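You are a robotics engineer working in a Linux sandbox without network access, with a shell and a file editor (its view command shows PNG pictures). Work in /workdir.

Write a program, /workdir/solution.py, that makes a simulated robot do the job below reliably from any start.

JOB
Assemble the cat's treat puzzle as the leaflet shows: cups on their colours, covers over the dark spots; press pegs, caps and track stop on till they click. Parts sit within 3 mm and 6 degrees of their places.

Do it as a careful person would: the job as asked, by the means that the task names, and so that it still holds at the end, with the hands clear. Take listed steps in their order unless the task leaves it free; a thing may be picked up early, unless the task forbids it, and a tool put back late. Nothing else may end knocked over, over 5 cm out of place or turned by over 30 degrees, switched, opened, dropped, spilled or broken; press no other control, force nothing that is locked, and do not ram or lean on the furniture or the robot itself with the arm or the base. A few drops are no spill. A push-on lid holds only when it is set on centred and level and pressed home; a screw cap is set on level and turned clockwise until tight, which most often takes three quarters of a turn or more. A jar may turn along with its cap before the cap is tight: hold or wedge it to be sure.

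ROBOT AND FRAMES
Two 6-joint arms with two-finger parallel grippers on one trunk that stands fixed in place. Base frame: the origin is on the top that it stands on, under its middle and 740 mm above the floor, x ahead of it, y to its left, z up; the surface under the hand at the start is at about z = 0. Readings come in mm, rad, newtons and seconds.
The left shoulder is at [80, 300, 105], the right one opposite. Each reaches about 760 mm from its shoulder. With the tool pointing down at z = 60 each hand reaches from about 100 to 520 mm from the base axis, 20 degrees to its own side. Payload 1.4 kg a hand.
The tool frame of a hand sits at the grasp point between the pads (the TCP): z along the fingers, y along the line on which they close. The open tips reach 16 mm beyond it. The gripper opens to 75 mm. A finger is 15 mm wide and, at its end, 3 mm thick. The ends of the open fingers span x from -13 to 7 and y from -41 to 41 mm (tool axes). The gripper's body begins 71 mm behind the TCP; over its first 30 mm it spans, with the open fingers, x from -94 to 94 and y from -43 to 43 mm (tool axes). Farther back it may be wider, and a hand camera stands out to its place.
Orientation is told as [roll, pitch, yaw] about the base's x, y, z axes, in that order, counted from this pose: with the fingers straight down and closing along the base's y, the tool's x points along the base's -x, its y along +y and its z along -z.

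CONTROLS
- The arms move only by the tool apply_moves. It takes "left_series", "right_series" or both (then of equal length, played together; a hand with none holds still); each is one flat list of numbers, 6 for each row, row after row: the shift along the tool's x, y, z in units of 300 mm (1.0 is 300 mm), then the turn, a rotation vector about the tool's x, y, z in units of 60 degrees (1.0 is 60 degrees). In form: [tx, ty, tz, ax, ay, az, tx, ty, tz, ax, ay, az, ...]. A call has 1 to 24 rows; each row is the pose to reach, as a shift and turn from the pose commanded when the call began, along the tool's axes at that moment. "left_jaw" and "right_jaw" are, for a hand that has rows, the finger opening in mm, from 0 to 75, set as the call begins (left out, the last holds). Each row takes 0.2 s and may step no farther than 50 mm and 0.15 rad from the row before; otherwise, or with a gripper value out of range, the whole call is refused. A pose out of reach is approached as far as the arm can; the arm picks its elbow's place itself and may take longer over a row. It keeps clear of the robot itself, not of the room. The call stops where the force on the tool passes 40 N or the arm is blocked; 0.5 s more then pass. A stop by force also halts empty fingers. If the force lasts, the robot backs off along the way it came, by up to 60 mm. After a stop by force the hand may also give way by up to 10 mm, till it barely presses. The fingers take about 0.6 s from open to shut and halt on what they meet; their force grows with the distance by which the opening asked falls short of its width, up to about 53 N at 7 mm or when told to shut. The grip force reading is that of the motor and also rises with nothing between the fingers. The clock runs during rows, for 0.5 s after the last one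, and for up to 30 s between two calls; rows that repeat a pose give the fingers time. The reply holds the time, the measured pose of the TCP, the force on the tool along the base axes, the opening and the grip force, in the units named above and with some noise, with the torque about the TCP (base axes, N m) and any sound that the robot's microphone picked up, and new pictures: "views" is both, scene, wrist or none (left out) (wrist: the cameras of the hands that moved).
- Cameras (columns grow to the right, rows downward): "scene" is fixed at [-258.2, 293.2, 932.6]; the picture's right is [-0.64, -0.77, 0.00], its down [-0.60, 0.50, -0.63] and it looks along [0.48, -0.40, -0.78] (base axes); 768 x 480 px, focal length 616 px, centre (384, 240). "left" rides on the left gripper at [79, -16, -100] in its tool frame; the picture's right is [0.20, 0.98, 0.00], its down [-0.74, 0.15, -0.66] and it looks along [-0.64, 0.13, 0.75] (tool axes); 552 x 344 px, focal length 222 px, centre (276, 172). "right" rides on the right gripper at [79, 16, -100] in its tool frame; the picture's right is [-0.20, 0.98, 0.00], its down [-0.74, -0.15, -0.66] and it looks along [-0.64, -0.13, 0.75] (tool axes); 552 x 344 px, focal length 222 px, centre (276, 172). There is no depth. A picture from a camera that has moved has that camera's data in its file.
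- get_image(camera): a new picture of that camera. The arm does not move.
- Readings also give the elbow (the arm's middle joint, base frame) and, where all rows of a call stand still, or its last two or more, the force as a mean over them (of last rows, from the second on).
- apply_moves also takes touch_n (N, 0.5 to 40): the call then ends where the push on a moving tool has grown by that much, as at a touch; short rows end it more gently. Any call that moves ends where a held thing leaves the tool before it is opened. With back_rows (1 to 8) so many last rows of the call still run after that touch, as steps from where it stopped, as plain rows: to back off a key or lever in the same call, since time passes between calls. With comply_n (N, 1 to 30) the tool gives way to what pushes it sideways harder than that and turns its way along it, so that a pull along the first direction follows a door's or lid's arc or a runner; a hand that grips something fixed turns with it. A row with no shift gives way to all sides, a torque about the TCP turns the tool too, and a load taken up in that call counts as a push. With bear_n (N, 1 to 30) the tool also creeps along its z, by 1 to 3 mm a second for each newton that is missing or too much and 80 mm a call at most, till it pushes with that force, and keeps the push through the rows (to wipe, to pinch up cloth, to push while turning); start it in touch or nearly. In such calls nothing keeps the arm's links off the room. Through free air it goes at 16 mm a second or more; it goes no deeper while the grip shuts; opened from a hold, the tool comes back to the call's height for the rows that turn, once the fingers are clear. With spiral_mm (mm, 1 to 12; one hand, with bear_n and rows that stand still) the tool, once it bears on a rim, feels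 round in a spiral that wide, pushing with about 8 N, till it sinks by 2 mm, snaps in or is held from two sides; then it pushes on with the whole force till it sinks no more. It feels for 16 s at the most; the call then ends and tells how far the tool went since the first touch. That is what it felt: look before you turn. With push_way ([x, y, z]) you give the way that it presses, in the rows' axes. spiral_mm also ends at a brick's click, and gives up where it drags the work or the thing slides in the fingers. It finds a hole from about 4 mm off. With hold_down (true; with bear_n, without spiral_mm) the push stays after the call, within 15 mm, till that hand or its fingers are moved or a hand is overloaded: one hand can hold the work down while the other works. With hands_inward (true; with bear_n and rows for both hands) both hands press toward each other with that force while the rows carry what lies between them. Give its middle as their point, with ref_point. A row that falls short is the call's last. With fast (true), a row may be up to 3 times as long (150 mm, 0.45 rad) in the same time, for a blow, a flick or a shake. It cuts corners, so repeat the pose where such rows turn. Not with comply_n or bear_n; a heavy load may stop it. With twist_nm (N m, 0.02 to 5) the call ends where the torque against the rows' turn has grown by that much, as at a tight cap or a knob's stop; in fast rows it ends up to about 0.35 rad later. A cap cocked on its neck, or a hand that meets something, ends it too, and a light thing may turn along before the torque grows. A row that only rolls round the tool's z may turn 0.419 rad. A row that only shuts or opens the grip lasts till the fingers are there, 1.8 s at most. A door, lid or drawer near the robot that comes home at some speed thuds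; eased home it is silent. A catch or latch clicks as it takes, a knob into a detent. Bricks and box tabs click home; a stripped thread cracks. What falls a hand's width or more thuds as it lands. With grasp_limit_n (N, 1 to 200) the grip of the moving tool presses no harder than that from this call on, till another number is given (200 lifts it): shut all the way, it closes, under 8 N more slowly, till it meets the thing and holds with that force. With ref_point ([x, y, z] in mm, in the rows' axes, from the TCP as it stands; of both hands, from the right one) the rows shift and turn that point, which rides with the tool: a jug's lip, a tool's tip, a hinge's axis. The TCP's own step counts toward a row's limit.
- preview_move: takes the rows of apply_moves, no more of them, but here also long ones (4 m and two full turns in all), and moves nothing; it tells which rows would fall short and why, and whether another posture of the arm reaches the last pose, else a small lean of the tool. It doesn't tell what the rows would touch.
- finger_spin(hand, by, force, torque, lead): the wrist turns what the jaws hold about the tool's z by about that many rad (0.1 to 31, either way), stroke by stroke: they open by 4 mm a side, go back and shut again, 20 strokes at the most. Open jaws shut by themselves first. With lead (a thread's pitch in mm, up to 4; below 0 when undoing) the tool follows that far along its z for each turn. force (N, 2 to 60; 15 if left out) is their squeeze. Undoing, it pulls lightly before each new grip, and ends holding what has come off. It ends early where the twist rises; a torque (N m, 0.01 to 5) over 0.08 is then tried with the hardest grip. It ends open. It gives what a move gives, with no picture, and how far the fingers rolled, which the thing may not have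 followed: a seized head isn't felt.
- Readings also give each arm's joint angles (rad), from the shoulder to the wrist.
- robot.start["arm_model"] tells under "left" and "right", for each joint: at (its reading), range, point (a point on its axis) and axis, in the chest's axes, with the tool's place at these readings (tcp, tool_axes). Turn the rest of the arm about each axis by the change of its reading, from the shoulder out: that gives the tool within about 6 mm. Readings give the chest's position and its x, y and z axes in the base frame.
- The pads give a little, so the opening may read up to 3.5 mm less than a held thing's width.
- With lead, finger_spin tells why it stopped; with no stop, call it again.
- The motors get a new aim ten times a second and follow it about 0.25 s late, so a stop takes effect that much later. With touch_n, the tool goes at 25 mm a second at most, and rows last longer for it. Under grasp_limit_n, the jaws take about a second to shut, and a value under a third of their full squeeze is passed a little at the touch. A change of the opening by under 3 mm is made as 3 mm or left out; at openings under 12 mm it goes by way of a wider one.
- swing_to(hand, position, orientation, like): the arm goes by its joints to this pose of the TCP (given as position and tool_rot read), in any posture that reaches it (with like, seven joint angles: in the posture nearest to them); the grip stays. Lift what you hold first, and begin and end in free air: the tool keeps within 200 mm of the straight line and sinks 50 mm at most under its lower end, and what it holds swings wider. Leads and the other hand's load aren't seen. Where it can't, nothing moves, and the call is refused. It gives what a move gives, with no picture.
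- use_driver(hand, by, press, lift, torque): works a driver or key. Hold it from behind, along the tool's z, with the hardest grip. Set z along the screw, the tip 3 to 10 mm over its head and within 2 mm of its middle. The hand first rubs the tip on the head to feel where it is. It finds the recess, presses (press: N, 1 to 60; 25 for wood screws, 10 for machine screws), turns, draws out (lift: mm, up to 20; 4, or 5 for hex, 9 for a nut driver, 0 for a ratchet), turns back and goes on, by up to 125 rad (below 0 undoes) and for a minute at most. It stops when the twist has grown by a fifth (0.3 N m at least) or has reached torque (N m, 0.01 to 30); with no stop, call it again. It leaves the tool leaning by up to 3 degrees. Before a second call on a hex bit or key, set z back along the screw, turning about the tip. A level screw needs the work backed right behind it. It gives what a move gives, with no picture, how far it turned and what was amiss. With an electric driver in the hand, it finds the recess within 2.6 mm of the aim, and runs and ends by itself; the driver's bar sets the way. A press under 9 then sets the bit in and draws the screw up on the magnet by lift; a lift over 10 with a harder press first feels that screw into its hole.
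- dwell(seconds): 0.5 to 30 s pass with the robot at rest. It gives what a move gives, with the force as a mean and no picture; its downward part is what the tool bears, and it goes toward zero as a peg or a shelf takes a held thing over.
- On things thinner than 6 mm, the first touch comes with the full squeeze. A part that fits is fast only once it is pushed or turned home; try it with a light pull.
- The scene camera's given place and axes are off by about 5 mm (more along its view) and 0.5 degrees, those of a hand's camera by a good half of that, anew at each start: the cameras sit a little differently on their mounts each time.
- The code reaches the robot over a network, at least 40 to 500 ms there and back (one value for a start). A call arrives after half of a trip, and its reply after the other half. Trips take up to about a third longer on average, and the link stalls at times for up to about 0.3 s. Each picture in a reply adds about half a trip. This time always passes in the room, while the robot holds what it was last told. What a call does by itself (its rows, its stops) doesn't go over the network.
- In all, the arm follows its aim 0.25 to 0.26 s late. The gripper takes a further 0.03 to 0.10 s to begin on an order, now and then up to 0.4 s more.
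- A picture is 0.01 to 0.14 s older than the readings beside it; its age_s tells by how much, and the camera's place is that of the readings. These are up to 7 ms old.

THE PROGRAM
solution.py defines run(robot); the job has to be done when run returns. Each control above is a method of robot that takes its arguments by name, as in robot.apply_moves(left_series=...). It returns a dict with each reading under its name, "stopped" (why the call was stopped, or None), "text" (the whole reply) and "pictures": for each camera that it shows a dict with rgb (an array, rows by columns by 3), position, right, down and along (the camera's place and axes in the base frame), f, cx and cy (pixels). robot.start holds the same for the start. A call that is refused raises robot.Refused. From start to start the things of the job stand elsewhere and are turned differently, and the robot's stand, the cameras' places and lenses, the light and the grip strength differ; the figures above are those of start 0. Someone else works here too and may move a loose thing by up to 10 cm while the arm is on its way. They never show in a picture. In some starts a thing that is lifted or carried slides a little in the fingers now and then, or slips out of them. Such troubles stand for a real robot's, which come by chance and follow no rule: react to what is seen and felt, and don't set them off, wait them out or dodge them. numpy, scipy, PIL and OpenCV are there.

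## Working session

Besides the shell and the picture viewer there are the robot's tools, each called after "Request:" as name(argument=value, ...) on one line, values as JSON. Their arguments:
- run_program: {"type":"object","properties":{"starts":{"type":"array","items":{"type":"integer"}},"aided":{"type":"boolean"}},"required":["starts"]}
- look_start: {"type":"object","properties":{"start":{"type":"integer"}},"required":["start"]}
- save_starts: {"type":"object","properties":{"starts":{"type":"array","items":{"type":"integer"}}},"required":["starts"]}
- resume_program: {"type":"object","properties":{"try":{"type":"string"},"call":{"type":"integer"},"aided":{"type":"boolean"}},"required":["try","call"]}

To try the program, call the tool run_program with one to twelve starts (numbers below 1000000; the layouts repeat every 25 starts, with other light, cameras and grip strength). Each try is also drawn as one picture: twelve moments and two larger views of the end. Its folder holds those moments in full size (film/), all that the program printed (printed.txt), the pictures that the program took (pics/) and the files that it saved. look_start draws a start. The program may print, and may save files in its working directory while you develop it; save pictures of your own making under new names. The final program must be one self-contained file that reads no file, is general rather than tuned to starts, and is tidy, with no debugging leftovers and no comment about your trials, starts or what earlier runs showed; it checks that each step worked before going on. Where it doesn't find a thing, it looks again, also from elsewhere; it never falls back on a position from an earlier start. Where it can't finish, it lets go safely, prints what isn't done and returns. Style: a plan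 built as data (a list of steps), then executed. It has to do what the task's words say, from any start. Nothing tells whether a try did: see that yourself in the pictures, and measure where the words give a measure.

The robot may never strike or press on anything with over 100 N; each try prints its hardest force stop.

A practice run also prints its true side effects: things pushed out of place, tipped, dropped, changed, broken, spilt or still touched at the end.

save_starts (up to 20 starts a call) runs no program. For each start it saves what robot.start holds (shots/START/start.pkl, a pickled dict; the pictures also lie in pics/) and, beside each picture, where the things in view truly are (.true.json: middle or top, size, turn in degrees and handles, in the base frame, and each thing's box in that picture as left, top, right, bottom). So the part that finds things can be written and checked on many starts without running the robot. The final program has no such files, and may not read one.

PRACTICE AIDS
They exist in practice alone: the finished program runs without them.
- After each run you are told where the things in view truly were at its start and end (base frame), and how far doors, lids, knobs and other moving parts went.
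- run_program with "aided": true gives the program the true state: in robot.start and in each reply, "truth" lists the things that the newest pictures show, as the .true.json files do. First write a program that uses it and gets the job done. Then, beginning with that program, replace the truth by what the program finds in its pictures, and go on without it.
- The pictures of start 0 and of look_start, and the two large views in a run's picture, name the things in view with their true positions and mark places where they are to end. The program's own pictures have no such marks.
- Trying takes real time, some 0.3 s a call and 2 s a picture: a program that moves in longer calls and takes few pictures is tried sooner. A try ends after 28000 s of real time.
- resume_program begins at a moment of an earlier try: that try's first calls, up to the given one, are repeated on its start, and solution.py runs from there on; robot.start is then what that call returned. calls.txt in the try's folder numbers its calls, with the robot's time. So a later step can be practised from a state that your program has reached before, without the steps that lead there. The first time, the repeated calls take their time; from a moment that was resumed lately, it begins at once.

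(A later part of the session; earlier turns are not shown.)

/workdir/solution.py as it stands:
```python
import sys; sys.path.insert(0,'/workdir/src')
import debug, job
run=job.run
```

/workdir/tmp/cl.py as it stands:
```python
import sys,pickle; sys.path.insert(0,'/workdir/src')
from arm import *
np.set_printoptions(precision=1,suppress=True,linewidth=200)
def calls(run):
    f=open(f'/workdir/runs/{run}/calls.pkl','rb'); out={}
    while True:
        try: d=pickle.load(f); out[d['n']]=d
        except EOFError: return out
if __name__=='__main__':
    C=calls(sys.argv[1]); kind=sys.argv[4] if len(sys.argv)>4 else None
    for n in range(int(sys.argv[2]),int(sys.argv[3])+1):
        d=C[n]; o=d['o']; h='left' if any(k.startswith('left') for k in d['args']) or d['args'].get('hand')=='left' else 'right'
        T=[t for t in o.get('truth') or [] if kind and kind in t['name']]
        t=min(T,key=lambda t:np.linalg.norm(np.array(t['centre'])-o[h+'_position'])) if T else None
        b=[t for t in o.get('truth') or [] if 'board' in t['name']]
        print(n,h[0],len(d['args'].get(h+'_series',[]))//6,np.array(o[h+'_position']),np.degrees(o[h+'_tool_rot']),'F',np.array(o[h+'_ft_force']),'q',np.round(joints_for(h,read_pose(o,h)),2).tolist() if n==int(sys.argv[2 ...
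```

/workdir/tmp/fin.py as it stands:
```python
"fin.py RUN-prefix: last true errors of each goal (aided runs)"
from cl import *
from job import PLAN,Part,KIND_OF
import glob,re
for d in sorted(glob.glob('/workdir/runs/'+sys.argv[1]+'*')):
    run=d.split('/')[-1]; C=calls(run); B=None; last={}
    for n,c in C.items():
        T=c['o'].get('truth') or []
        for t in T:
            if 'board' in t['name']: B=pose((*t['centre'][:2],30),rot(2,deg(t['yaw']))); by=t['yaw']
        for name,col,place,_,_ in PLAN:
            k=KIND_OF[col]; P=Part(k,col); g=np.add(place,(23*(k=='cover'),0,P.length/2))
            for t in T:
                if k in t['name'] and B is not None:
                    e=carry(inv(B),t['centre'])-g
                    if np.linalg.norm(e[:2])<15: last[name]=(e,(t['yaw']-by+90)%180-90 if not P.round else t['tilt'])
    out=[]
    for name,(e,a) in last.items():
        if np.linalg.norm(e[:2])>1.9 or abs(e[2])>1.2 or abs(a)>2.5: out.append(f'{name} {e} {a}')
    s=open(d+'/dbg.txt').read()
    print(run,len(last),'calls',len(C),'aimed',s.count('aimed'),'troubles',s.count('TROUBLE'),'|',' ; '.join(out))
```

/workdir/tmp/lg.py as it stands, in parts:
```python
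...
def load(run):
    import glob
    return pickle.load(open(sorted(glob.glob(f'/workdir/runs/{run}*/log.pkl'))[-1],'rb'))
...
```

Request:
run_program(starts=[128,129,130,131,132,133], aided=true)

```text
start 128: the program ran to its end; ended at 1437 s after 600 calls; force stops 0; side effects: none; picture: runs/039_start128/film.png
truly, at the start (base frame, mm): puzzle board middle [311.0, 198.0, 23.0], turned -91.0 degrees; red treat cup middle [635.0, 428.0, 22.0], turned 63.0 degrees; yellow treat cup middle [435.0, 611.0, 22.0], turned 20.0 degrees; green treat cup middle [300.0, 501.0, 22.0], turned -60.0 degrees; blue treat cup middle [457.0, 273.0, 22.0], turned -173.0 degrees; teal slider middle [483.0, 99.0, 16.0], turned 134.0 degrees; teal slider middle [411.0, -163.0, 16.0], turned -179.0 degrees; teal slider middle [279.0, -104.0, 16.0], turned -10.0 degrees; swivel cover middle [368.0, 720.0, 13.0], turned 89.0 degrees; swivel cover middle [146.0, 458.0, 13.0], turned -121.0 degrees; track stop middle [231.0, -270.0, 10.0], turned -68.0 degrees; pivot cap middle [352.0, 438.0, 9.0], turned -104.0 degrees; pivot cap middle [269.0, 561.0, 9.0], turned 64.0 degrees; orange peg middle [539.0, -141.0, 8.0], turned 24.0 degrees; orange peg middle [539.0, -236.0, 8.0], turned -156.0 degrees; orange peg middle [451.0, -73.0, 8.0], turned -133.0 degrees
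truly, at the end (base frame, mm): puzzle board middle [311.0, 198.0, 23.0], turned -91.0 degrees; red treat cup middle [377.0, 343.0, 38.0], turned -104.0 degrees; yellow treat cup middle [376.0, 283.0, 38.0], turned -72.0 degrees; green treat cup middle [375.0, 222.0, 38.0], turned -150.0 degrees; blue treat cup middle [375.0, 163.0, 38.0], turned -55.0 degrees; teal slider middle [250.0, 327.0, 46.0], turned 89.0 degrees; teal slider middle [248.0, 237.0, 46.0], turned -91.0 degrees; teal slider middle [248.0, 283.0, 46.0], turned -92.0 degrees; swivel cover middle [311.0, 226.0, 43.0], turned -92.0 degrees; swivel cover middle [314.0, 325.0, 43.0], turned -91.0 degrees; track stop middle [247.0, 189.0, 37.0], turned 83.0 degrees; pivot cap middle [314.0, 348.0, 48.0], turned 164.0 degrees; pivot cap middle [312.0, 248.0, 48.0], turned -104.0 degrees; orange peg middle [363.0, 111.0, 49.0], turned 125.0 degrees; orange peg middle [319.0, 39.0, 49.0], turned 176.0 degrees; orange peg middle [383.0, 75.0, 49.0], turned -18.0 degrees
the puzzle is assembled

start 129: the program ran to its end; ended at 1358 s after 601 calls; force stops 0; side effects: none; picture: runs/039_start129/film.png
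truly, at the start (base frame, mm): puzzle board middle [325.0, -150.0, 23.0], turned -90.0 degrees; red treat cup middle [294.0, 278.0, 22.0], turned -138.0 degrees; yellow treat cup middle [153.0, 109.0, 22.0], turned -93.0 degrees; green treat cup middle [120.0, -66.0, 22.0], turned 151.0 degrees; teal slider middle [407.0, -597.0, 16.0], turned -147.0 degrees; teal slider middle [317.0, -566.0, 16.0], turned -1.0 degrees; teal slider middle [354.0, -453.0, 16.0], turned 111.0 degrees; swivel cover middle [401.0, 216.0, 13.0], turned -179.0 degrees; swivel cover middle [453.0, 313.0, 13.0], turned 81.0 degrees; track stop middle [182.0, -302.0, 10.0], turned 100.0 degrees; pivot cap middle [389.0, 116.0, 9.0], turned 81.0 degrees; pivot cap middle [365.0, 273.0, 9.0], turned -47.0 degrees; orange peg middle [435.0, -459.0, 8.0], turned -5.0 degrees; orange peg middle [176.0, -442.0, 8.0], turned 69.0 degrees; orange peg middle [399.0, -370.0, 8.0], turned -34.0 degrees; orange peg middle [474.0, -191.0, 8.0], turned -5.0 degrees
truly, at the end (base frame, mm): puzzle board middle [325.0, -150.0, 23.0], turned -90.0 degrees; red treat cup middle [388.0, -3.0, 38.0], turned -62.0 degrees; yellow treat cup middle [388.0, -65.0, 38.0], turned 14.0 degrees; blue treat cup middle [388.0, -184.0, 38.0], turned -106.0 degrees; teal slider middle [261.0, -68.0, 46.0], turned 90.0 degrees; teal slider middle [261.0, -23.0, 46.0], turned -89.0 degrees; swivel cover middle [325.0, -24.0, 43.0], turned -90.0 degrees; swivel cover middle [326.0, -123.0, 43.0], turned -89.0 degrees; pivot cap middle [325.0, 0.0, 48.0], turned 126.0 degrees; orange peg middle [378.0, -308.0, 49.0], turned 113.0 degrees; orange peg middle [357.0, -272.0, 49.0], turned 88.0 degrees; orange peg middle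 [336.0, -308.0, 49.0], turned 75.0 degrees
slider 1: the part is not to be had where it was thought to be
the puzzle is assembled

start 130: the program ran to its end; ended at 1271 s after 566 calls; force stops 0; side effects: none; picture: runs/039_start130/film.png
truly, at the start (base frame, mm): puzzle board middle [349.0, -5.0, 23.0], turned -89.0 degrees; red treat cup middle [232.0, 266.0, 22.0], turned -165.0 degrees; yellow treat cup middle [182.0, 39.0, 22.0], turned -58.0 degrees; blue treat cup middle [326.0, 230.0, 22.0], turned -97.0 degrees; teal slider middle [165.0, -72.0, 16.0], turned 144.0 degrees; teal slider middle [173.0, -314.0, 16.0], turned -2.0 degrees; swivel cover middle [589.0, 209.0, 13.0], turned 173.0 degrees; swivel cover middle [448.0, 226.0, 13.0], turned -174.0 degrees; track stop middle [302.0, -532.0, 10.0], turned -20.0 degrees; pivot cap middle [405.0, 473.0, 9.0], turned -56.0 degrees; pivot cap middle [153.0, 222.0, 9.0], turned -128.0 degrees; orange peg middle [71.0, -158.0, 8.0], turned 54.0 degrees; orange peg middle [312.0, -261.0, 8.0], turned 19.0 degrees; orange peg middle [372.0, -264.0, 8.0], turned -142.0 degrees; orange peg middle [201.0, -164.0, 8.0], turned 34.0 degrees; orange peg middle [310.0, -450.0, 8.0], turned -135.0 degrees
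truly, at the end (base frame, mm): puzzle board middle [349.0, -5.0, 23.0], turned -89.0 degrees; red treat cup middle [411.0, 142.0, 38.0], turned -120.0 degrees; yellow treat cup middle [412.0, 81.0, 38.0], turned 21.0 degrees; green treat cup middle [413.0, 21.0, 38.0], turned -159.0 degrees; blue treat cup middle [413.0, -39.0, 38.0], turned -159.0 degrees; teal slider middle [284.0, 76.0, 46.0], turned -89.0 degrees; teal slider middle [284.0, 122.0, 46.0], turned -89.0 degrees; teal slider middle [285.0, 32.0, 46.0], turned 90.0 degrees; swivel cover middle [350.0, 22.0, 43.0], turned -89.0 degrees; swivel cover middle [348.0, 122.0, 43.0], turned -89.0 degrees; track stop middle [285.0, -16.0, 37.0], turned -68.0 degrees; pivot cap middle [349.0, 45.0, 48.0], turned -40.0 degrees; pivot cap middle [348.0, 145.0, 48.0], turned 142.0 degrees; orange peg middle [340.0, -127.0, 49.0], turned 106.0 degrees; orange peg middle [403.0, -90.0, 49.0], turned -36.0 degrees; orange peg middle [425.0, -127.0, 49.0], turned 105.0 degrees
peg 7: the part slipped out
the puzzle is assembled

start 131: the program ran to its end; ended at 1388 s after 632 calls; force stops 0; side effects: none; picture: runs/039_start131/film.png
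truly, at the start (base frame, mm): puzzle board middle [332.0, -198.0, 23.0], turned -90.0 degrees; red treat cup middle [419.0, 170.0, 22.0], turned -52.0 degrees; yellow treat cup middle [499.0, 255.0, 22.0], turned 80.0 degrees; green treat cup middle [207.0, 199.0, 22.0], turned -156.0 degrees; blue treat cup middle [145.0, 80.0, 22.0], turned 29.0 degrees; teal slider middle [439.0, -498.0, 16.0], turned 100.0 degrees; teal slider middle [131.0, -181.0, 16.0], turned 63.0 degrees; teal slider middle [525.0, -645.0, 16.0], turned 180.0 degrees; swivel cover middle [314.0, 101.0, 13.0], turned -57.0 degrees; swivel cover middle [465.0, 76.0, 13.0], turned -50.0 degrees; track stop middle [484.0, -270.0, 10.0], turned -153.0 degrees; pivot cap middle [397.0, 50.0, 9.0], turned -78.0 degrees; pivot cap middle [290.0, 255.0, 9.0], turned 161.0 degrees; orange peg middle [243.0, -619.0, 8.0], turned -36.0 degrees; orange peg middle [479.0, -134.0, 8.0], turned -145.0 degrees; orange peg middle [130.0, -403.0, 8.0], turned 144.0 degrees
truly, at the end (base frame, mm): puzzle board middle [332.0, -197.0, 23.0], turned -90.0 degrees; red treat cup middle [396.0, -51.0, 38.0], turned 68.0 degrees; yellow treat cup middle [397.0, -112.0, 38.0], turned 7.0 degrees; green treat cup middle [396.0, -170.0, 38.0], turned 159.0 degrees; teal slider middle [268.0, -70.0, 46.0], turned -89.0 degrees; teal slider middle [268.0, -115.0, 46.0], turned 90.0 degrees; teal slider middle [267.0, -159.0, 46.0], turned -90.0 degrees; swivel cover middle [332.0, -70.0, 43.0], turned -89.0 degrees; swivel cover middle [332.0, -170.0, 43.0], turned -90.0 degrees; track stop middle [268.0, -208.0, 37.0], turned -117.0 degrees; pivot cap middle [331.0, -47.0, 48.0], turned -78.0 degrees; pivot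 cap middle [332.0, -147.0, 48.0], turned 26.0 degrees; orange peg middle [345.0, -356.0, 49.0], turned 78.0 degrees; orange peg middle [365.0, -319.0, 49.0], turned 65.0 degrees; orange peg middle [344.0, -283.0, 49.0], turned -99.0 degrees; orange peg middle [387.0, -356.0, 49.0], turned 80.0 degrees
the puzzle is assembled

start 132: the program ran to its end; ended at 1261 s after 609 calls; force stops 0; side effects: none; picture: runs/039_start132/film.png
truly, at the start (base frame, mm): puzzle board middle [237.0, -55.0, 23.0], turned 93.0 degrees; red treat cup middle [199.0, 471.0, 22.0], turned 47.0 degrees; yellow treat cup middle [378.0, 411.0, 22.0], turned 178.0 degrees; green treat cup middle [310.0, 257.0, 22.0], turned -122.0 degrees; blue treat cup middle [284.0, 343.0, 22.0], turned -37.0 degrees; teal slider middle [507.0, -441.0, 16.0], turned 53.0 degrees; teal slider middle [291.0, -321.0, 16.0], turned -114.0 degrees; teal slider middle [436.0, -398.0, 16.0], turned -106.0 degrees; swivel cover middle [491.0, 202.0, 13.0], turned -60.0 degrees; swivel cover middle [408.0, 317.0, 13.0], turned -93.0 degrees; track stop middle [186.0, -297.0, 10.0], turned -39.0 degrees; pivot cap middle [203.0, 332.0, 9.0], turned -16.0 degrees; pivot cap middle [204.0, 169.0, 9.0], turned -105.0 degrees; orange peg middle [494.0, -120.0, 8.0], turned -95.0 degrees; orange peg middle [362.0, -446.0, 8.0], turned 98.0 degrees; orange peg middle [359.0, -298.0, 8.0], turned 28.0 degrees
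truly, at the end (base frame, mm): puzzle board middle [237.0, -55.0, 23.0], turned 93.0 degrees; red treat cup middle [181.0, -203.0, 38.0], turned -83.0 degrees; yellow treat cup middle [178.0, -144.0, 38.0], turned 57.0 degrees; green treat cup middle [175.0, -83.0, 38.0], turned 122.0 degrees; blue treat cup middle [172.0, -23.0, 38.0], turned -155.0 degrees; teal slider middle [303.0, -89.0, 46.0], turned -88.0 degrees; teal slider middle [307.0, -180.0, 46.0], turned -87.0 degrees; teal slider middle [305.0, -134.0, 46.0], turned -87.0 degrees; swivel cover middle [243.0, -182.0, 43.0], turned 93.0 degrees; swivel cover middle [239.0, -83.0, 43.0], turned 92.0 degrees; track stop middle [301.0, -42.0, 37.0], turned -80.0 degrees; pivot cap middle [239.0, -105.0, 48.0], turned 76.0 degrees; pivot cap middle [244.0, -205.0, 48.0], turned -88.0 degrees; orange peg middle [177.0, 101.0, 49.0], turned 2.0 degrees; orange peg middle [158.0, 64.0, 49.0], turned -51.0 degrees; orange peg middle [222.0, 30.0, 49.0], turned 176.0 degrees
the puzzle is assembled

start 133: the program ran to its end; ended at 1334 s after 654 calls; force stops 1, the hardest at 40 N; side effects: none; picture: runs/039_start133/film.png
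truly, at the start (base frame, mm): puzzle board middle [304.0, 277.0, 23.0], turned -91.0 degrees; red treat cup middle [115.0, 425.0, 22.0], turned -62.0 degrees; yellow treat cup middle [326.0, 713.0, 22.0], turned 78.0 degrees; green treat cup middle [472.0, 496.0, 22.0], turned 162.0 degrees; blue treat cup middle [631.0, 605.0, 22.0], turned 52.0 degrees; teal slider middle [285.0, -24.0, 16.0], turned 138.0 degrees; teal slider middle [86.0, 8.0, 16.0], turned 20.0 degrees; teal slider middle [532.0, -31.0, 16.0], turned 3.0 degrees; swivel cover middle [153.0, 729.0, 13.0], turned 143.0 degrees; swivel cover middle [407.0, 594.0, 13.0], turned -93.0 degrees; track stop middle [262.0, 48.0, 10.0], turned 82.0 degrees; pivot cap middle [252.0, 617.0, 9.0], turned 23.0 degrees; pivot cap middle [540.0, 516.0, 9.0], turned 63.0 degrees; orange peg middle [474.0, 178.0, 8.0], turned 178.0 degrees; orange peg middle [122.0, 145.0, 8.0], turned -8.0 degrees; orange peg middle [356.0, -113.0, 8.0], turned 35.0 degrees
truly, at the end (base frame, mm): puzzle board middle [304.0, 277.0, 23.0], turned -91.0 degrees; red treat cup middle [369.0, 423.0, 38.0], turned -166.0 degrees; yellow treat cup middle [369.0, 363.0, 38.0], turned 59.0 degrees; green treat cup middle [368.0, 303.0, 38.0], turned 163.0 degrees; blue treat cup middle [368.0, 243.0, 38.0], turned 128.0 degrees; teal slider middle [241.0, 405.0, 46.0], turned -91.0 degrees; teal slider middle [241.0, 361.0, 46.0], turned -90.0 degrees; teal slider middle [240.0, 317.0, 46.0], turned -90.0 degrees; swivel cover middle [304.0, 304.0, 43.0], turned -91.0 degrees; swivel cover middle [306.0, 404.0, 43.0], turned -91.0 degrees; track stop middle [240.0, 267.0, 37.0], turned 117.0 degrees; pivot cap middle [305.0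, 327.0, 48.0], turned -68.0 degrees; pivot cap middle [306.0, 427.0, 48.0], turned 59.0 degrees; orange peg middle [335.0, 154.0, 49.0], turned 98.0 degrees; orange peg middle [357.0, 191.0, 49.0], turned 126.0 degrees; orange peg middle [315.0, 191.0, 49.0], turned 155.0 degrees
the puzzle is assembled
```

```bash
cd /workdir/tmp; python fin.py 039 2>&1 | tail -40; grep -n "TROUBLE" ../runs/039_start*/dbg.txt | cut -c1-200; grep -n -i "stopped\|force" ../runs/039_start133/calls.txt | head
```

```text
039_start128 17 calls 600 aimed 16 troubles 0 | 
039_start129 15 calls 601 aimed 17 troubles 1 | 
039_start130 17 calls 566 aimed 16 troubles 1 | peg 2 [10.4 -7.9 62.5] 0
039_start131 16 calls 632 aimed 17 troubles 0 | peg 2 [0.6 2.  0.5] 1 ; peg 7 [0.6 2.  0.5] 2
039_start132 16 calls 609 aimed 17 troubles 0 | 
039_start133 16 calls 654 aimed 19 troubles 0 | peg 6 [ 8.2  1.3 47.5] 0 ; red cup [-1.1 -1.6  0. ] 0
../runs/039_start129/dbg.txt:20:43 TROUBLE the part is not to be had where it was thought to be
../runs/039_start130/dbg.txt:435:458 TROUBLE the part slipped out
```

View /workdir/runs/039_start133/film.png

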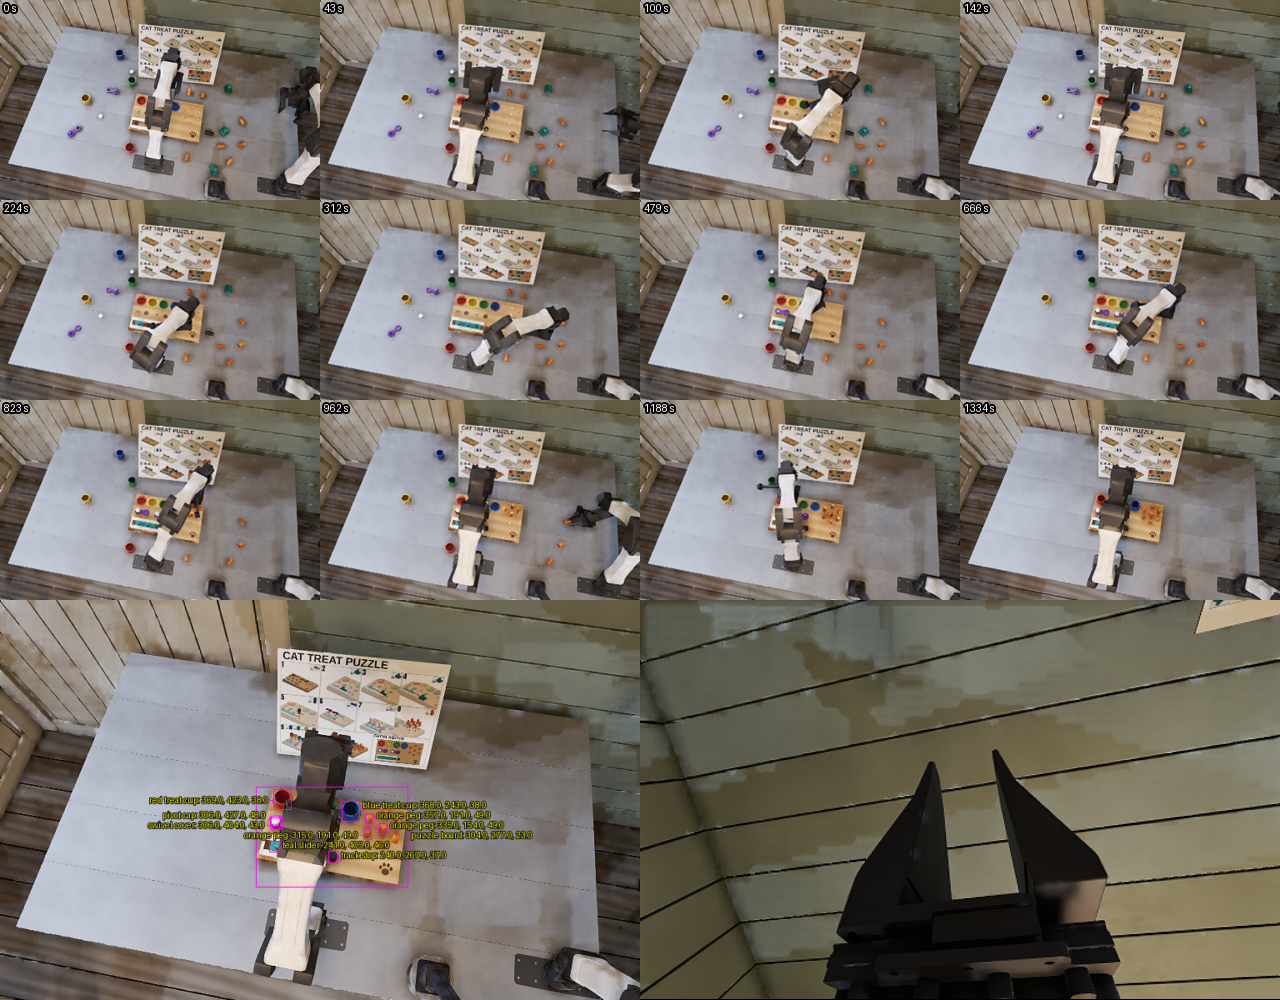

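```bash
cd /workdir/tmp; cat d.sh; grep -n -i "stop\|halt" ../runs/039_start133/dbg.txt | head -20; python - <<'E'
import pickle
c=pickle.load(open('../runs/039_start133/calls.pkl','rb'))
print(type(c), len(c))
E
cat ../src/debug.py | head -60
```

```text
#!/bin/bash
# d.sh RUN a b [exclude-regex]
awk -v a=$2 -v b=$3 '$1>=a && $1<=b' /workdir/runs/$1/dbg.txt | grep -v "${4:-XXXX}" | sed 's/\[ */[/g; s/  */ /g; s/ \]/]/g; s/np.float64//g' | cut -c1-${W:-150}
121:113 ===== track stop clock 307 cpu 48
480:566    !! stopped in row 2 (left hand): the force on the tool passed its limit at 40 N (the readings are from after the stop); the commanded pose is now the measured one left joints allow a turn about the tool's z of: [1.047, -3.142] / heard: snap / stops so far: 1, the hardest at 40 N / stopped in row 2 (left hand): the force on the tool passed its limit at 40 N (the
567:651 ===== track stop clock 1324 cpu 128
<class 'dict'> 4
"""development only"""
import sys,time,pickle,os,numpy as np
np.set_printoptions(precision=1,suppress=True,linewidth=200)
class _S: robot=None; f=None; n=0; only=None; pics=True
def dbg(*a):
    if _S.robot is None: return
    if _S.f is None: _S.f=open('dbg.txt','w',buffering=1)
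    print('%d'%_S.robot.n,*[round(float(x),1) if isinstance(x,(float,np.floating)) else x for x in a],file=_S.f)
class _Log:
    def __init__(s,r): s._r=r; s.start=r.start; s.Refused=r.Refused; s.n=0; s.truth=r.start.get('truth'); s.out=open('calls.pkl','wb'); s.clock=0
    def __getattr__(s,name):
        f=getattr(s._r,name)
        def g(**k):
            try: o=f(**k)
            except s.Refused as e: dbg('REFUSED',name,e); raise
            s.n+=1; s.clock=o.get('clock',s.clock)
            s.truth=o.get('truth') or s.truth
            pickle.dump(dict(n=s.n,name=name,args=k,o={a:b for a,b in o.items() if a not in('pictures',)}),s.out); s.out.flush()
            extra=' / '.join(l for l in o.get('text','').split('\n') if not l.startswith(('clock','left_','right_','chest','picture','left:','right:','scene:')) and l.strip())
            if o.get('stopped') or 'heard' in extra or 'out of reach' in extra: dbg('   !!',o.get('stopped') or '',extra[:200])
            return o
        return g
def dbg_wrap(r):
    _S.robot=_Log(r)
    if getattr(_S,'resume',None): _S.robot.start=pickle.load(open('/workdir/shots/0/start.pkl','rb'))
    return _S.robot
def dbg_plan(P): return [s for k,s in enumerate(P) if _S.only is None or k in _S.only]
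def _shot(pic,items,tag):
    if not _S.pics or _S.robot is None: return
    import cv2; from see import outline,carry
    im=cv2.resize((pic.rgb*255).astype(np.uint8),None,fx=2,fy=2,interpolation=cv2.INTER_CUBIC)
    for S,t,hid in items:
        pts,n,o=outline(pic,S,t,hid)
        for p in pic.project(carry(t,pts)): cv2.circle(im,tuple(np.round((p+.5)*2-.5).astype(int).tolist()),0,(255,0,255),-1)
    os.makedirs('o',exist_ok=True); cv2.imwrite('o/%04d_%s.jpg'%(_S.robot.n,tag),im[::-1,::-1,::-1],[cv2.IMWRITE_JPEG_QUALITY,92])
def _keep(pic,tag,**k):
    if not _S.pics or _S.robot is None: return
    os.makedirs('k',exist_ok=True); st=pic.stance
    pickle.dump(dict(rgb=(pic.rgb*255).round().astype(np.uint8),f=pic.f,centre=pic.centre,gripper=np.packbits(pic.blind>0),camera=st.camera(),mount=st.gauge.mount(st.hand),board=st.gauge.board(),truth=_S.robot.truth,**k),open('k/%04d_%s.pkl'%(_S.robot.n,tag),'wb'))
def _near(kind,c):
    T=[t for t in _S.robot.truth or [] if kind in t['name']]
    return min(T,key=lambda t:np.linalg.norm(np.array(t['centre'])-c)) if T else None
def _centre(part,t):
    from kin import carry
    return carry(t,(23*(part.kind=='cover'),0,part.length/2))
def _board():
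    from kin import pose,rot
    b=_near('board',0); _S.B=pose((*b['centre'][:2],30),rot(2,np.radians(b['yaw']))) if b else getattr(_S,'B',None); return _S.B
def _true(part,c,goal):
    from kin import carry,inv
    t=_near(part.kind,c); B=_board()
    return 'true %s t%s'%(carry(inv(B),t['centre'])-_centre(part,goal),t['tilt'])+(' y%.0f'%((t['yaw']-np.degrees(np.arctan2(B[1,0],B[0,0]))+90)%180-90) if not part.round else '') if t and B is not None else ''
def dbg_true(F):
    H=F.hands
    return _true(H.part,_centre(H.part,H.arm.tool@H.held),H.part.goal) if H.part and _S.robot.truth else ''
def dbg_held(H,pic,shapes,near,fit):
    from see import untwist,inv,carry
    from plan import PAD
    eye=inv(H.gauge.mount(H.arm.hand)); g=eye@H.sits; m=inv(eye)@fit.t@inv(H.sits)
    dbg('held %d/%d'%(near.agree,near.seen),carry(m,PAD)-PAD,np.degrees(untwist(m)[3:]),'SLID %d/%d'%(fit.agree,fit.seen) if fit is not near else '')
```

```bash
cd /workdir/tmp; W=170 ./d.sh 039_start133 552 570; W=150 ./d.sh 039_start129 36 50
```

```text
554 grasp [0.2 0.8 0.7] opening 16.7 50.3
555 held 22/22 [0. 0.1 -0.] [-0. -0. -0.] 
556 held 21/22 [-0. 0. -0.] [0. -0. 0.] 
556 board 192/198 [303.7 276.4 269.5]
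557 held 22/22 [0.1 0.1 0.] [-0. 0. -0.] 
557 board 202/202 [303.6 276.2 269.5]
559 aimed [-0.2 -0.2] [0.1 0.3 11.2] tilt 0.2 bias [0. 0. 0.]
560 sink [0.6 -0.1 6.] true [-35.9 22.1 0.5] t2
561 sink [0.6 -0.4 4.7] stirred true [-35.9 22.1 0.5] t2
562 held 22/22 [-0. 0.1 -0.] [-0. 0. -0.] 
562 board 209/209 [303.2 276. 269.4]
562 in [0.1 -0. 4.9] true [-35.9 22.1 0.5] t2
563 press 12 [0.8 -0.4 4.] [0.1, 0.1, 10.0] 0 true [-35.9 22.1 0.5] t2
564 press 19 [0.5 -0.7 2.7] [1.2, 0.5, 15.1] 0 true [-35.9 22.1 0.5] t2
565 press 25 [0.5 -0.9 1.] [0.8, -0.2, 20.2] 0 true [-35.9 22.1 0.5] t2
566 !! stopped in row 2 (left hand): the force on the tool passed its limit at 40 N (the readings are from after the stop); the commanded pose is now the measured one lef
566 press 30 [-0.2 -0.3 -0.7] [0.0, -0.7, 0.9] 1 true [-35.9 22.1 0.5] t2
569 board 177/177 [303.4 276.5 269.4]
569 DONE 44/44 c0.97 [-0. 1. 0.] true [-35.9 22.1 0.5] t2
569 ===== red cup clock 1170 cpu 111
569 take left cost 0.4 lean 0 roll 0 open 58 [115.8 425.3 21.9] 0
41 leaflet [563. -84.9] 0.8
41 stock red(293,279)3.6 yel(153,108)5.4 gre(120,-66)3.3 blu(308,119)4.1 tea(319,-567)4.0 tea(355,-454)3.0 pur(400,214)3.0 pur(455,317)2.8 ora(474,-19
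41 ===== slider 1 clock 154 cpu 34
41 take right cost 0.0 lean 0 roll 0 open 32 [355.4 -453.7 16.] 0
42 part ['0/93', '0/93', '0/81', '0/81'] [-0.3 0.3 -0.] axis 109 ('true', array([51.1, -59.4, -0.]), 110.0, 0)
43 part ['0/91', '0/91', '0/79', '0/79'] [-0.1 0.1 -0.] axis 110 ('true', array([53.4, -60.7, -0.]), 110.0, 0)
43 TROUBLE the part is not to be had where it was thought to be
45 search teal [(array([304., -392., 16.]), (1.0), (1.0)), (array([410., -599., 16.]), (1.0), (1.0))]
45 take right cost 0.0 lean 0 roll 0 open 32 [303.5 -392.2 15.8] 0
46 part ['89/93', '90/93', '35/80', '33/80', '90/93'] [-0.5 -1.9 -0.2] axis 109 ('true', array([1.1, -1.1, -0.4]), 110.0, 0)
48 grasp [0.4 0.7 0.] opening 16.8 54.2
49 held 82/87 [0.5 -0.1 0.5] [0.1 0. -0.5] 
50 held 81/87 [-0.1 0.1 0.1] [-0.1 -0. -0.1] 
50 board 628/779 [325.5 -149.4 270.2]
```

```bash
cd /workdir; cat drop_stub.py; cp drop_stub.py solution.py; cp -r src src_v8
```

```text
import sys; sys.path.insert(0,'/workdir/src')
import debug, job, os
from job import *
from debug import dbg
start=int(os.getcwd().split('start')[-1]); rng=np.random.default_rng(start)
todo={f'slider {rng.integers(1,4)}','track stop',f'cover {rng.integers(1,3)}',f'cap {rng.integers(1,3)}',f'peg {rng.integers(1,4)}',f'peg {rng.integers(5,8)}',['red','yellow','green','blue'][rng.integers(4)]+' cup'}
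job.ATTEMPTS=6
cur=[None]; hover=Fitter.hover; do=Job.do
def hover2(self,goal,offset,room):
    H=self.hands; arm=H.arm
    if cur[0] in todo:
        todo.discard(cur[0])
        if not arm.synced: arm.sync()
        path=room.route(Hull(arm.hand,arm.opening,H.held_bodies()),arm.q,self.gauge.joints(arm.hand,self.tool_for(goal,offset)))
        if path is not None:
            at=(inv(self.gauge.board())@self.gauge.tool(arm.hand,path)@H.held@np.r_[H.part.points.mean(0),1])[:,:3]
            k=rng.choice(np.flatnonzero((np.abs(at[:,:2])<(185,105)).all(1)))
            arm.follow(path[:k+1]); arm.follow(path[k:k+2],jaw=H.width+25,rest=2); arm.follow(path[k:k+1],jaw=0,rest=3)
            dbg('INJECT',cur[0],at[k]); H.check_hold()
    return hover(self,goal,offset,room)
def do2(self,name,*a):
    cur[0]=name
    if name in failed: return True
    if not do(self,name,*a):
        failed.add(name); dbg('FAILED',name); self.world.parts=[p for p in self.world.parts if not p.lost and (p.mounted or p.failures<5)]
        self.refuted+= [p.middle() for p in self.world.parts if p.lost]
    return True
failed=set()
Fitter.hover=hover2; Job.do=do2
import builtins
job.print=lambda *a: None
def run(robot):
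    job.run(robot); print('failed',failed)
```

Request:
run_program(starts=[134,135,136,137,138,139], aided=true)

```text
start 134: the program ran to its end; ended at 1670 s after 759 calls; force stops 0; side effects: none; picture: runs/040_start134/film.png
truly, at the start (base frame, mm): puzzle board middle [285.0, -73.0, 23.0], turned -90.0 degrees; red treat cup middle [111.0, 43.0, 22.0], turned -115.0 degrees; yellow treat cup middle [166.0, 335.0, 22.0], turned 130.0 degrees; green treat cup middle [145.0, 171.0, 22.0], turned 122.0 degrees; blue treat cup middle [420.0, 281.0, 22.0], turned 150.0 degrees; teal slider middle [430.0, -30.0, 16.0], turned -168.0 degrees; teal slider middle [492.0, -534.0, 16.0], turned -111.0 degrees; teal slider middle [330.0, -506.0, 16.0], turned 20.0 degrees; swivel cover middle [316.0, 344.0, 13.0], turned -80.0 degrees; swivel cover middle [310.0, 188.0, 13.0], turned -26.0 degrees; track stop middle [275.0, -400.0, 10.0], turned -96.0 degrees; pivot cap middle [384.0, 397.0, 9.0], turned -75.0 degrees; pivot cap middle [460.0, 202.0, 9.0], turned 52.0 degrees; orange peg middle [190.0, -467.0, 8.0], turned 167.0 degrees; orange peg middle [326.0, -332.0, 8.0], turned -12.0 degrees; orange peg middle [336.0, -639.0, 8.0], turned 123.0 degrees
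truly, at the end (base frame, mm): puzzle board middle [285.0, -73.0, 23.0], turned -90.0 degrees; red treat cup middle [349.0, 73.0, 38.0], turned -40.0 degrees; yellow treat cup middle [349.0, 12.0, 38.0], turned 144.0 degrees; green treat cup middle [350.0, -48.0, 38.0], turned 11.0 degrees; blue treat cup middle [349.0, -108.0, 38.0], turned 60.0 degrees; teal slider middle [221.0, 11.0, 46.0], turned 90.0 degrees; teal slider middle [222.0, -36.0, 46.0], turned -90.0 degrees; teal slider middle [221.0, 55.0, 46.0], turned -90.0 degrees; swivel cover middle [285.0, -46.0, 43.0], turned -91.0 degrees; swivel cover middle [286.0, 54.0, 43.0], turned -91.0 degrees; track stop middle [221.0, -83.0, 37.0], turned -177.0 degrees; pivot cap middle [285.0, -23.0, 48.0], turned -45.0 degrees; pivot cap middle [286.0, 77.0, 48.0], turned -102.0 degrees; orange peg middle [296.0, -159.0, 49.0], turned -68.0 degrees; orange peg middle [317.0, -195.0, 49.0], turned 98.0 degrees; orange peg middle [295.0, -232.0, 49.0], turned -92.0 degrees
failed set()

start 135: the program ran to its end; ended at 2410 s after 1073 calls; force stops 0; side effects: none; picture: runs/040_start135/film.png
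truly, at the start (base frame, mm): puzzle board middle [325.0, -200.0, 23.0], turned -90.0 degrees; red treat cup middle [256.0, 116.0, 22.0], turned 91.0 degrees; yellow treat cup middle [435.0, 49.0, 22.0], turned 65.0 degrees; green treat cup middle [64.0, 132.0, 22.0], turned 136.0 degrees; blue treat cup middle [168.0, -72.0, 22.0], turned 15.0 degrees; teal slider middle [144.0, -246.0, 16.0], turned -142.0 degrees; teal slider middle [469.0, -284.0, 16.0], turned -107.0 degrees; teal slider middle [110.0, -620.0, 16.0], turned -36.0 degrees; swivel cover middle [326.0, 309.0, 13.0], turned -81.0 degrees; swivel cover middle [537.0, 188.0, 13.0], turned -11.0 degrees; track stop middle [318.0, -475.0, 10.0], turned 115.0 degrees; pivot cap middle [500.0, 99.0, 9.0], turned -123.0 degrees; pivot cap middle [351.0, 127.0, 9.0], turned 163.0 degrees; orange peg middle [409.0, -486.0, 8.0], turned -52.0 degrees; orange peg middle [288.0, -616.0, 8.0], turned -133.0 degrees; orange peg middle [149.0, -517.0, 8.0], turned -134.0 degrees
truly, at the end (base frame, mm): puzzle board middle [325.0, -200.0, 23.0], turned -90.0 degrees; red treat cup middle [391.0, -54.0, 38.0], turned -163.0 degrees; yellow treat cup middle [390.0, -114.0, 38.0], turned 64.0 degrees; green treat cup middle [390.0, -174.0, 38.0], turned 61.0 degrees; blue treat cup middle [389.0, -234.0, 38.0], turned 66.0 degrees; teal slider middle [262.0, -119.0, 46.0], turned -90.0 degrees; teal slider middle [262.0, -74.0, 46.0], turned -91.0 degrees; teal slider middle [261.0, -162.0, 46.0], turned -90.0 degrees; swivel cover middle [316.0, -171.0, 43.0], turned -116.0 degrees; swivel cover middle [326.0, -74.0, 43.0], turned -91.0 degrees; track stop middle [261.0, -210.0, 37.0], turned 35.0 degrees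; pivot cap middle [326.0, -150.0, 48.0], turned 131.0 degrees; pivot cap middle [326.0, -50.0, 48.0], turned -3.0 degrees; orange peg middle [336.0, -286.0, 49.0], turned -164.0 degrees; orange peg middle [357.0, -322.0, 49.0], turned -163.0 degrees; orange peg middle [378.0, -286.0, 49.0], turned 23.0 degrees
failed {'cover 2'}

start 136: the program ran to its end; ended at 2422 s after 973 calls; force stops 1, the hardest at 40 N; side effects: none; picture: runs/040_start136/film.png
truly, at the start (base frame, mm): puzzle board middle [325.0, 200.0, 23.0], turned -90.0 degrees; red treat cup middle [231.0, 720.0, 22.0], turned 20.0 degrees; yellow treat cup middle [449.0, 454.0, 22.0], turned 130.0 degrees; green treat cup middle [143.0, 187.0, 22.0], turned 111.0 degrees; blue treat cup middle [343.0, 512.0, 22.0], turned 75.0 degrees; teal slider middle [517.0, -26.0, 16.0], turned -20.0 degrees; teal slider middle [270.0, -264.0, 16.0], turned -76.0 degrees; teal slider middle [131.0, -109.0, 16.0], turned -8.0 degrees; swivel cover middle [101.0, 580.0, 13.0], turned 76.0 degrees; swivel cover middle [180.0, 424.0, 13.0], turned -17.0 degrees; track stop middle [354.0, -60.0, 10.0], turned 115.0 degrees; pivot cap middle [191.0, 347.0, 9.0], turned -87.0 degrees; pivot cap middle [378.0, 579.0, 9.0], turned -136.0 degrees; orange peg middle [111.0, 39.0, 8.0], turned 87.0 degrees; orange peg middle [136.0, 122.0, 8.0], turned 90.0 degrees; orange peg middle [228.0, -26.0, 8.0], turned -119.0 degrees
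truly, at the end (base frame, mm): puzzle board middle [325.0, 200.0, 23.0], turned -90.0 degrees; red treat cup middle [388.0, 346.0, 38.0], turned -59.0 degrees; yellow treat cup middle [389.0, 287.0, 38.0], turned -66.0 degrees; green treat cup middle [388.0, 226.0, 38.0], turned 18.0 degrees; blue treat cup middle [388.0, 167.0, 38.0], turned -15.0 degrees; teal slider middle [261.0, 329.0, 46.0], turned 89.0 degrees; teal slider middle [261.0, 238.0, 46.0], turned -89.0 degrees; teal slider middle [261.0, 284.0, 46.0], turned -90.0 degrees; swivel cover middle [324.0, 227.0, 43.0], turned -90.0 degrees; swivel cover middle [324.0, 327.0, 43.0], turned -90.0 degrees; track stop middle [261.0, 190.0, 37.0], turned -152.0 degrees; pivot cap middle [325.0, 350.0, 48.0], turned 93.0 degrees; pivot cap middle [325.0, 250.0, 48.0], turned 140.0 degrees; orange peg middle [314.0, 78.0, 49.0], turned 5.0 degrees; orange peg middle [336.0, 115.0, 49.0], turned -159.0 degrees; orange peg middle [377.0, 42.0, 49.0], turned 130.0 degrees
failed set()

start 137: the program ran to its end; ended at 2207 s after 898 calls; force stops 0; side effects: none; picture: runs/040_start137/film.png
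truly, at the start (base frame, mm): puzzle board middle [337.0, -207.0, 23.0], turned 88.0 degrees; red treat cup middle [388.0, 201.0, 22.0], turned -36.0 degrees; yellow treat cup middle [416.0, 57.0, 22.0], turned 118.0 degrees; green treat cup middle [511.0, 233.0, 22.0], turned -177.0 degrees; blue treat cup middle [165.0, -181.0, 22.0], turned 62.0 degrees; teal slider middle [164.0, -535.0, 16.0], turned 114.0 degrees; swivel cover middle [325.0, 274.0, 13.0], turned 169.0 degrees; swivel cover middle [57.0, -118.0, 13.0], turned -65.0 degrees; track stop middle [506.0, -444.0, 10.0], turned 0.0 degrees; pivot cap middle [130.0, 168.0, 9.0], turned 112.0 degrees; pivot cap middle [503.0, -60.0, 9.0], turned -170.0 degrees; orange peg middle [159.0, -340.0, 8.0], turned 98.0 degrees; orange peg middle [267.0, -462.0, 8.0], turned 69.0 degrees; orange peg middle [523.0, -384.0, 8.0], turned -82.0 degrees; orange peg middle [157.0, -663.0, 8.0], turned -127.0 degrees; orange peg middle [486.0, -506.0, 8.0], turned 4.0 degrees
truly, at the end (base frame, mm): puzzle board middle [337.0, -207.0, 23.0], turned 88.0 degrees; red treat cup middle [267.0, -351.0, 38.0], turned -73.0 degrees; yellow treat cup middle [269.0, -290.0, 38.0], turned -92.0 degrees; green treat cup middle [272.0, -230.0, 38.0], turned 153.0 degrees; blue treat cup middle [275.0, -170.0, 38.0], turned 130.0 degrees; teal slider middle [396.0, -337.0, 46.0], turned 87.0 degrees; teal slider middle [399.0, -248.0, 46.0], turned 88.0 degrees; teal slider middle [398.0, -294.0, 46.0], turned -93.0 degrees; swivel cover middle [335.0, -234.0, 43.0], turned 88.0 degrees; swivel cover middle [332.0, -334.0, 43.0], turned 88.0 degrees; track stop middle [401.0, -199.0, 37.0], turned -142.0 degrees; pivot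 cap middle [335.0, -257.0, 48.0], turned -162.0 degrees; pivot cap middle [331.0, -357.0, 48.0], turned -63.0 degrees; orange peg middle [291.0, -46.0, 49.0], turned -85.0 degrees; orange peg middle [288.0, -119.0, 49.0], turned 89.0 degrees; orange peg middle [268.0, -82.0, 49.0], turned -41.0 degrees
failed set()

start 138: the program ran to its end; ended at 2268 s after 985 calls; force stops 0; side effects: none; picture: runs/040_start138/film.png
truly, at the start (base frame, mm): puzzle board middle [286.0, -167.0, 23.0], turned -89.0 degrees; red treat cup middle [371.0, 55.0, 22.0], turned 93.0 degrees; yellow treat cup middle [361.0, 156.0, 22.0], turned -63.0 degrees; green treat cup middle [110.0, 50.0, 22.0], turned -139.0 degrees; blue treat cup middle [144.0, 232.0, 22.0], turned 74.0 degrees; teal slider middle [455.0, -595.0, 16.0], turned -164.0 degrees; teal slider middle [325.0, -466.0, 16.0], turned 170.0 degrees; teal slider middle [194.0, -504.0, 16.0], turned -99.0 degrees; swivel cover middle [517.0, 298.0, 13.0], turned 56.0 degrees; swivel cover middle [465.0, 202.0, 13.0], turned 41.0 degrees; track stop middle [427.0, -243.0, 10.0], turned -117.0 degrees; pivot cap middle [145.0, -57.0, 9.0], turned 108.0 degrees; pivot cap middle [275.0, 162.0, 9.0], turned 7.0 degrees; orange peg middle [137.0, -219.0, 8.0], turned -155.0 degrees; orange peg middle [152.0, -586.0, 8.0], turned -158.0 degrees; orange peg middle [464.0, -444.0, 8.0], turned 3.0 degrees
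truly, at the end (base frame, mm): puzzle board middle [286.0, -167.0, 23.0], turned -89.0 degrees; red treat cup middle [348.0, -21.0, 38.0], turned -131.0 degrees; yellow treat cup middle [348.0, -81.0, 38.0], turned -139.0 degrees; green treat cup middle [350.0, -140.0, 38.0], turned -128.0 degrees; blue treat cup middle [350.0, -200.0, 38.0], turned 4.0 degrees; teal slider middle [222.0, -129.0, 46.0], turned 91.0 degrees; teal slider middle [220.0, -41.0, 46.0], turned -89.0 degrees; teal slider middle [222.0, -85.0, 46.0], turned 91.0 degrees; swivel cover middle [286.0, -140.0, 43.0], turned -89.0 degrees; swivel cover middle [285.0, -40.0, 43.0], turned -89.0 degrees; track stop middle [222.0, -179.0, 37.0], turned -51.0 degrees; pivot cap middle [284.0, -17.0, 48.0], turned -43.0 degrees; pivot cap middle [286.0, -117.0, 48.0], turned -118.0 degrees; orange peg middle [299.0, -326.0, 49.0], turned -125.0 degrees; orange peg middle [278.0, -289.0, 49.0], turned -45.0 degrees; orange peg middle [341.0, -252.0, 49.0], turned -125.0 degrees
failed set()

start 139: the program ran to its end; ended at 2216 s after 847 calls; force stops 0; side effects: none; picture: runs/040_start139/film.png
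truly, at the start (base frame, mm): puzzle board middle [325.0, 100.0, 23.0], turned -90.0 degrees; red treat cup middle [339.0, 509.0, 22.0], turned 172.0 degrees; yellow treat cup middle [90.0, 136.0, 22.0], turned -100.0 degrees; green treat cup middle [314.0, 396.0, 22.0], turned -24.0 degrees; blue treat cup middle [230.0, 610.0, 22.0], turned -72.0 degrees; teal slider middle [490.0, 124.0, 16.0], turned 48.0 degrees; teal slider middle [155.0, -12.0, 16.0], turned 174.0 degrees; teal slider middle [248.0, -231.0, 16.0], turned 30.0 degrees; swivel cover middle [550.0, 507.0, 13.0], turned -174.0 degrees; swivel cover middle [160.0, 321.0, 13.0], turned -161.0 degrees; track stop middle [467.0, -109.0, 10.0], turned -106.0 degrees; pivot cap middle [246.0, 407.0, 9.0], turned 153.0 degrees; pivot cap middle [193.0, 442.0, 9.0], turned 87.0 degrees; orange peg middle [394.0, -137.0, 8.0], turned 22.0 degrees; orange peg middle [265.0, -160.0, 8.0], turned 83.0 degrees; orange peg middle [236.0, -348.0, 8.0], turned 52.0 degrees
truly, at the end (base frame, mm): puzzle board middle [325.0, 100.0, 23.0], turned -90.0 degrees; red treat cup middle [388.0, 247.0, 38.0], turned -103.0 degrees; yellow treat cup middle [390.0, 186.0, 38.0], turned 20.0 degrees; green treat cup middle [389.0, 126.0, 38.0], turned -162.0 degrees; blue treat cup middle [389.0, 66.0, 38.0], turned 0.0 degrees; teal slider middle [261.0, 228.0, 46.0], turned -90.0 degrees; teal slider middle [261.0, 182.0, 46.0], turned 90.0 degrees; teal slider middle [261.0, 138.0, 46.0], turned 91.0 degrees; swivel cover middle [325.0, 127.0, 43.0], turned -90.0 degrees; swivel cover middle [325.0, 227.0, 43.0], turned -90.0 degrees; track stop middle [261.0, 90.0, 37.0], turned 120.0 degrees; pivot cap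 middle [325.0, 250.0, 48.0], turned -71.0 degrees; pivot cap middle [325.0, 150.0, 48.0], turned 154.0 degrees; orange peg middle [357.0, -22.0, 49.0], turned -79.0 degrees; orange peg middle [378.0, -58.0, 49.0], turned -120.0 degrees; orange peg middle [336.0, 15.0, 49.0], turned 136.0 degrees
failed set()
```

```bash
cd /workdir/tmp; python fin.py 040; grep -n "INJECT\|TROUBLE\|FAILED\|=====" ../runs/040_start135/dbg.txt | cut -c1-130
```

```text
040_start134 18 calls 759 aimed 19 troubles 9 | 
040_start135 15 calls 1073 aimed 28 troubles 20 | slider 2 [2. 1. 0.] 0.0 ; cover 2 [-2. -9.  0.] -26.0 ; peg 2 [ 0.6 -1.   0.5] 4 ; red cup [0. 2. 0.] 0
040_start136 18 calls 973 aimed 33 troubles 11 | 
040_start137 19 calls 898 aimed 23 troubles 12 | 
040_start138 17 calls 985 aimed 34 troubles 14 | peg 3 [0.3 0.9 1.5] 5
040_start139 18 calls 847 aimed 17 troubles 10 | peg 6 [-12.   -1.   52.5] 1
16:39 ===== slider 1 clock 143 cpu 33
53:60 ===== slider 2 clock 205 cpu 38
58:67 INJECT slider 2 [ 34.7 -90.1  52.4]
59:67 TROUBLE the part slipped out
95:88 ===== slider 3 clock 270 cpu 57
123:106 ===== track stop clock 317 cpu 63
144:139 INJECT track stop [  9.4 -64.4  37.2]
145:139 TROUBLE the part slipped out
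195:197 ===== cover 1 clock 514 cpu 88
217:224 ===== cover 2 clock 569 cpu 92
228:244 INJECT cover 2 [-140.   -69.7   60.8]
229:244 TROUBLE the part slipped out
277:322 ===== cap 1 clock 854 cpu 158
298:344 ===== cap 2 clock 897 cpu 161
311:371 INJECT cap 2 [-133.7    1.2   58.9]
312:371 TROUBLE the part slipped out
356:415 ===== peg 1 clock 1052 cpu 183
375:452 INJECT peg 1 [ 5.5 80.3 54. ]
376:452 TROUBLE the part slipped out
386:460 TROUBLE the part slipped out
421:500 ===== peg 2 clock 1235 cpu 209
457:542 ===== peg 3 clock 1316 cpu 214
493:588 ===== peg 4 clock 1401 cpu 222
513:617 TROUBLE the part slipped out
531:638 TROUBLE the part has shifted in the fingers
560:669 TROUBLE the part has shifted in the fingers
645:765 TROUBLE the part found no way in
669:790 ===== peg 5 clock 1767 cpu 250
688:822 INJECT peg 5 [158.5  19.9  77.5]
689:822 TROUBLE the part slipped out
704:834 TROUBLE the fingers did not close on the part
717:844 TROUBLE the fingers did not close on the part
747:879 ===== peg 6 clock 1999 cpu 300
780:917 ===== peg 7 clock 2073 cpu 306
822:962 ===== red cup clock 2182 cpu 328
839:980 ===== yellow cup clock 2221 cpu 330
856:994 ===== green cup clock 2245 cpu 334
873:1011 ===== blue cup clock 2276 cpu 338
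878:1019 INJECT blue cup [-29.1  23.   72.1]
879:1020 TROUBLE the part slipped out
906:1049 ===== slider 1 clock 2364 cpu 353
909:1051 ===== slider 2 clock 2371 cpu 354
912:1052 ===== slider 3 clock 2373 cpu 355
915:1053 ===== track stop clock 2375 cpu 356
916:1053 ===== cover 1 clock 2375 cpu 356
919:1054 ===== cover 2 clock 2379 cpu 356
922:1055 TROUBLE the part is not seen at its place
925:1058 TROUBLE the part is not seen at its place
928:1061 TROUBLE the part is not seen at its place
931:1064 TROUBLE the part is not seen at its place
934:1067 TROUBLE the part is not seen at its place
937:1070 TROUBLE the part is not seen at its place
938:1072 FAILED cover 2
939:1072 ===== cap 1 clock 2406 cpu 360
940:1072 ===== cap 2 clock 2406 cpu 360
941:1072 ===== peg 1 clock 2406 cpu 360
942:1072 ===== peg 2 clock 2406 cpu 360
943:1072 ===== peg 3 clock 2406 cpu 360
944:1072 ===== peg 4 clock 2406 cpu 360
945:1072 ===== peg 5 clock 2406 cpu 360
946:1072 ===== peg 6 clock 2406 cpu 360
947:1072 ===== peg 7 clock 2406 cpu 360
948:1072 ===== red cup clock 2406 cpu 360
949:1072 ===== yellow cup clock 2406 cpu 360
950:1072 ===== green cup clock 2406 cpu 360
951:1072 ===== blue cup clock 2406 cpu 360
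```

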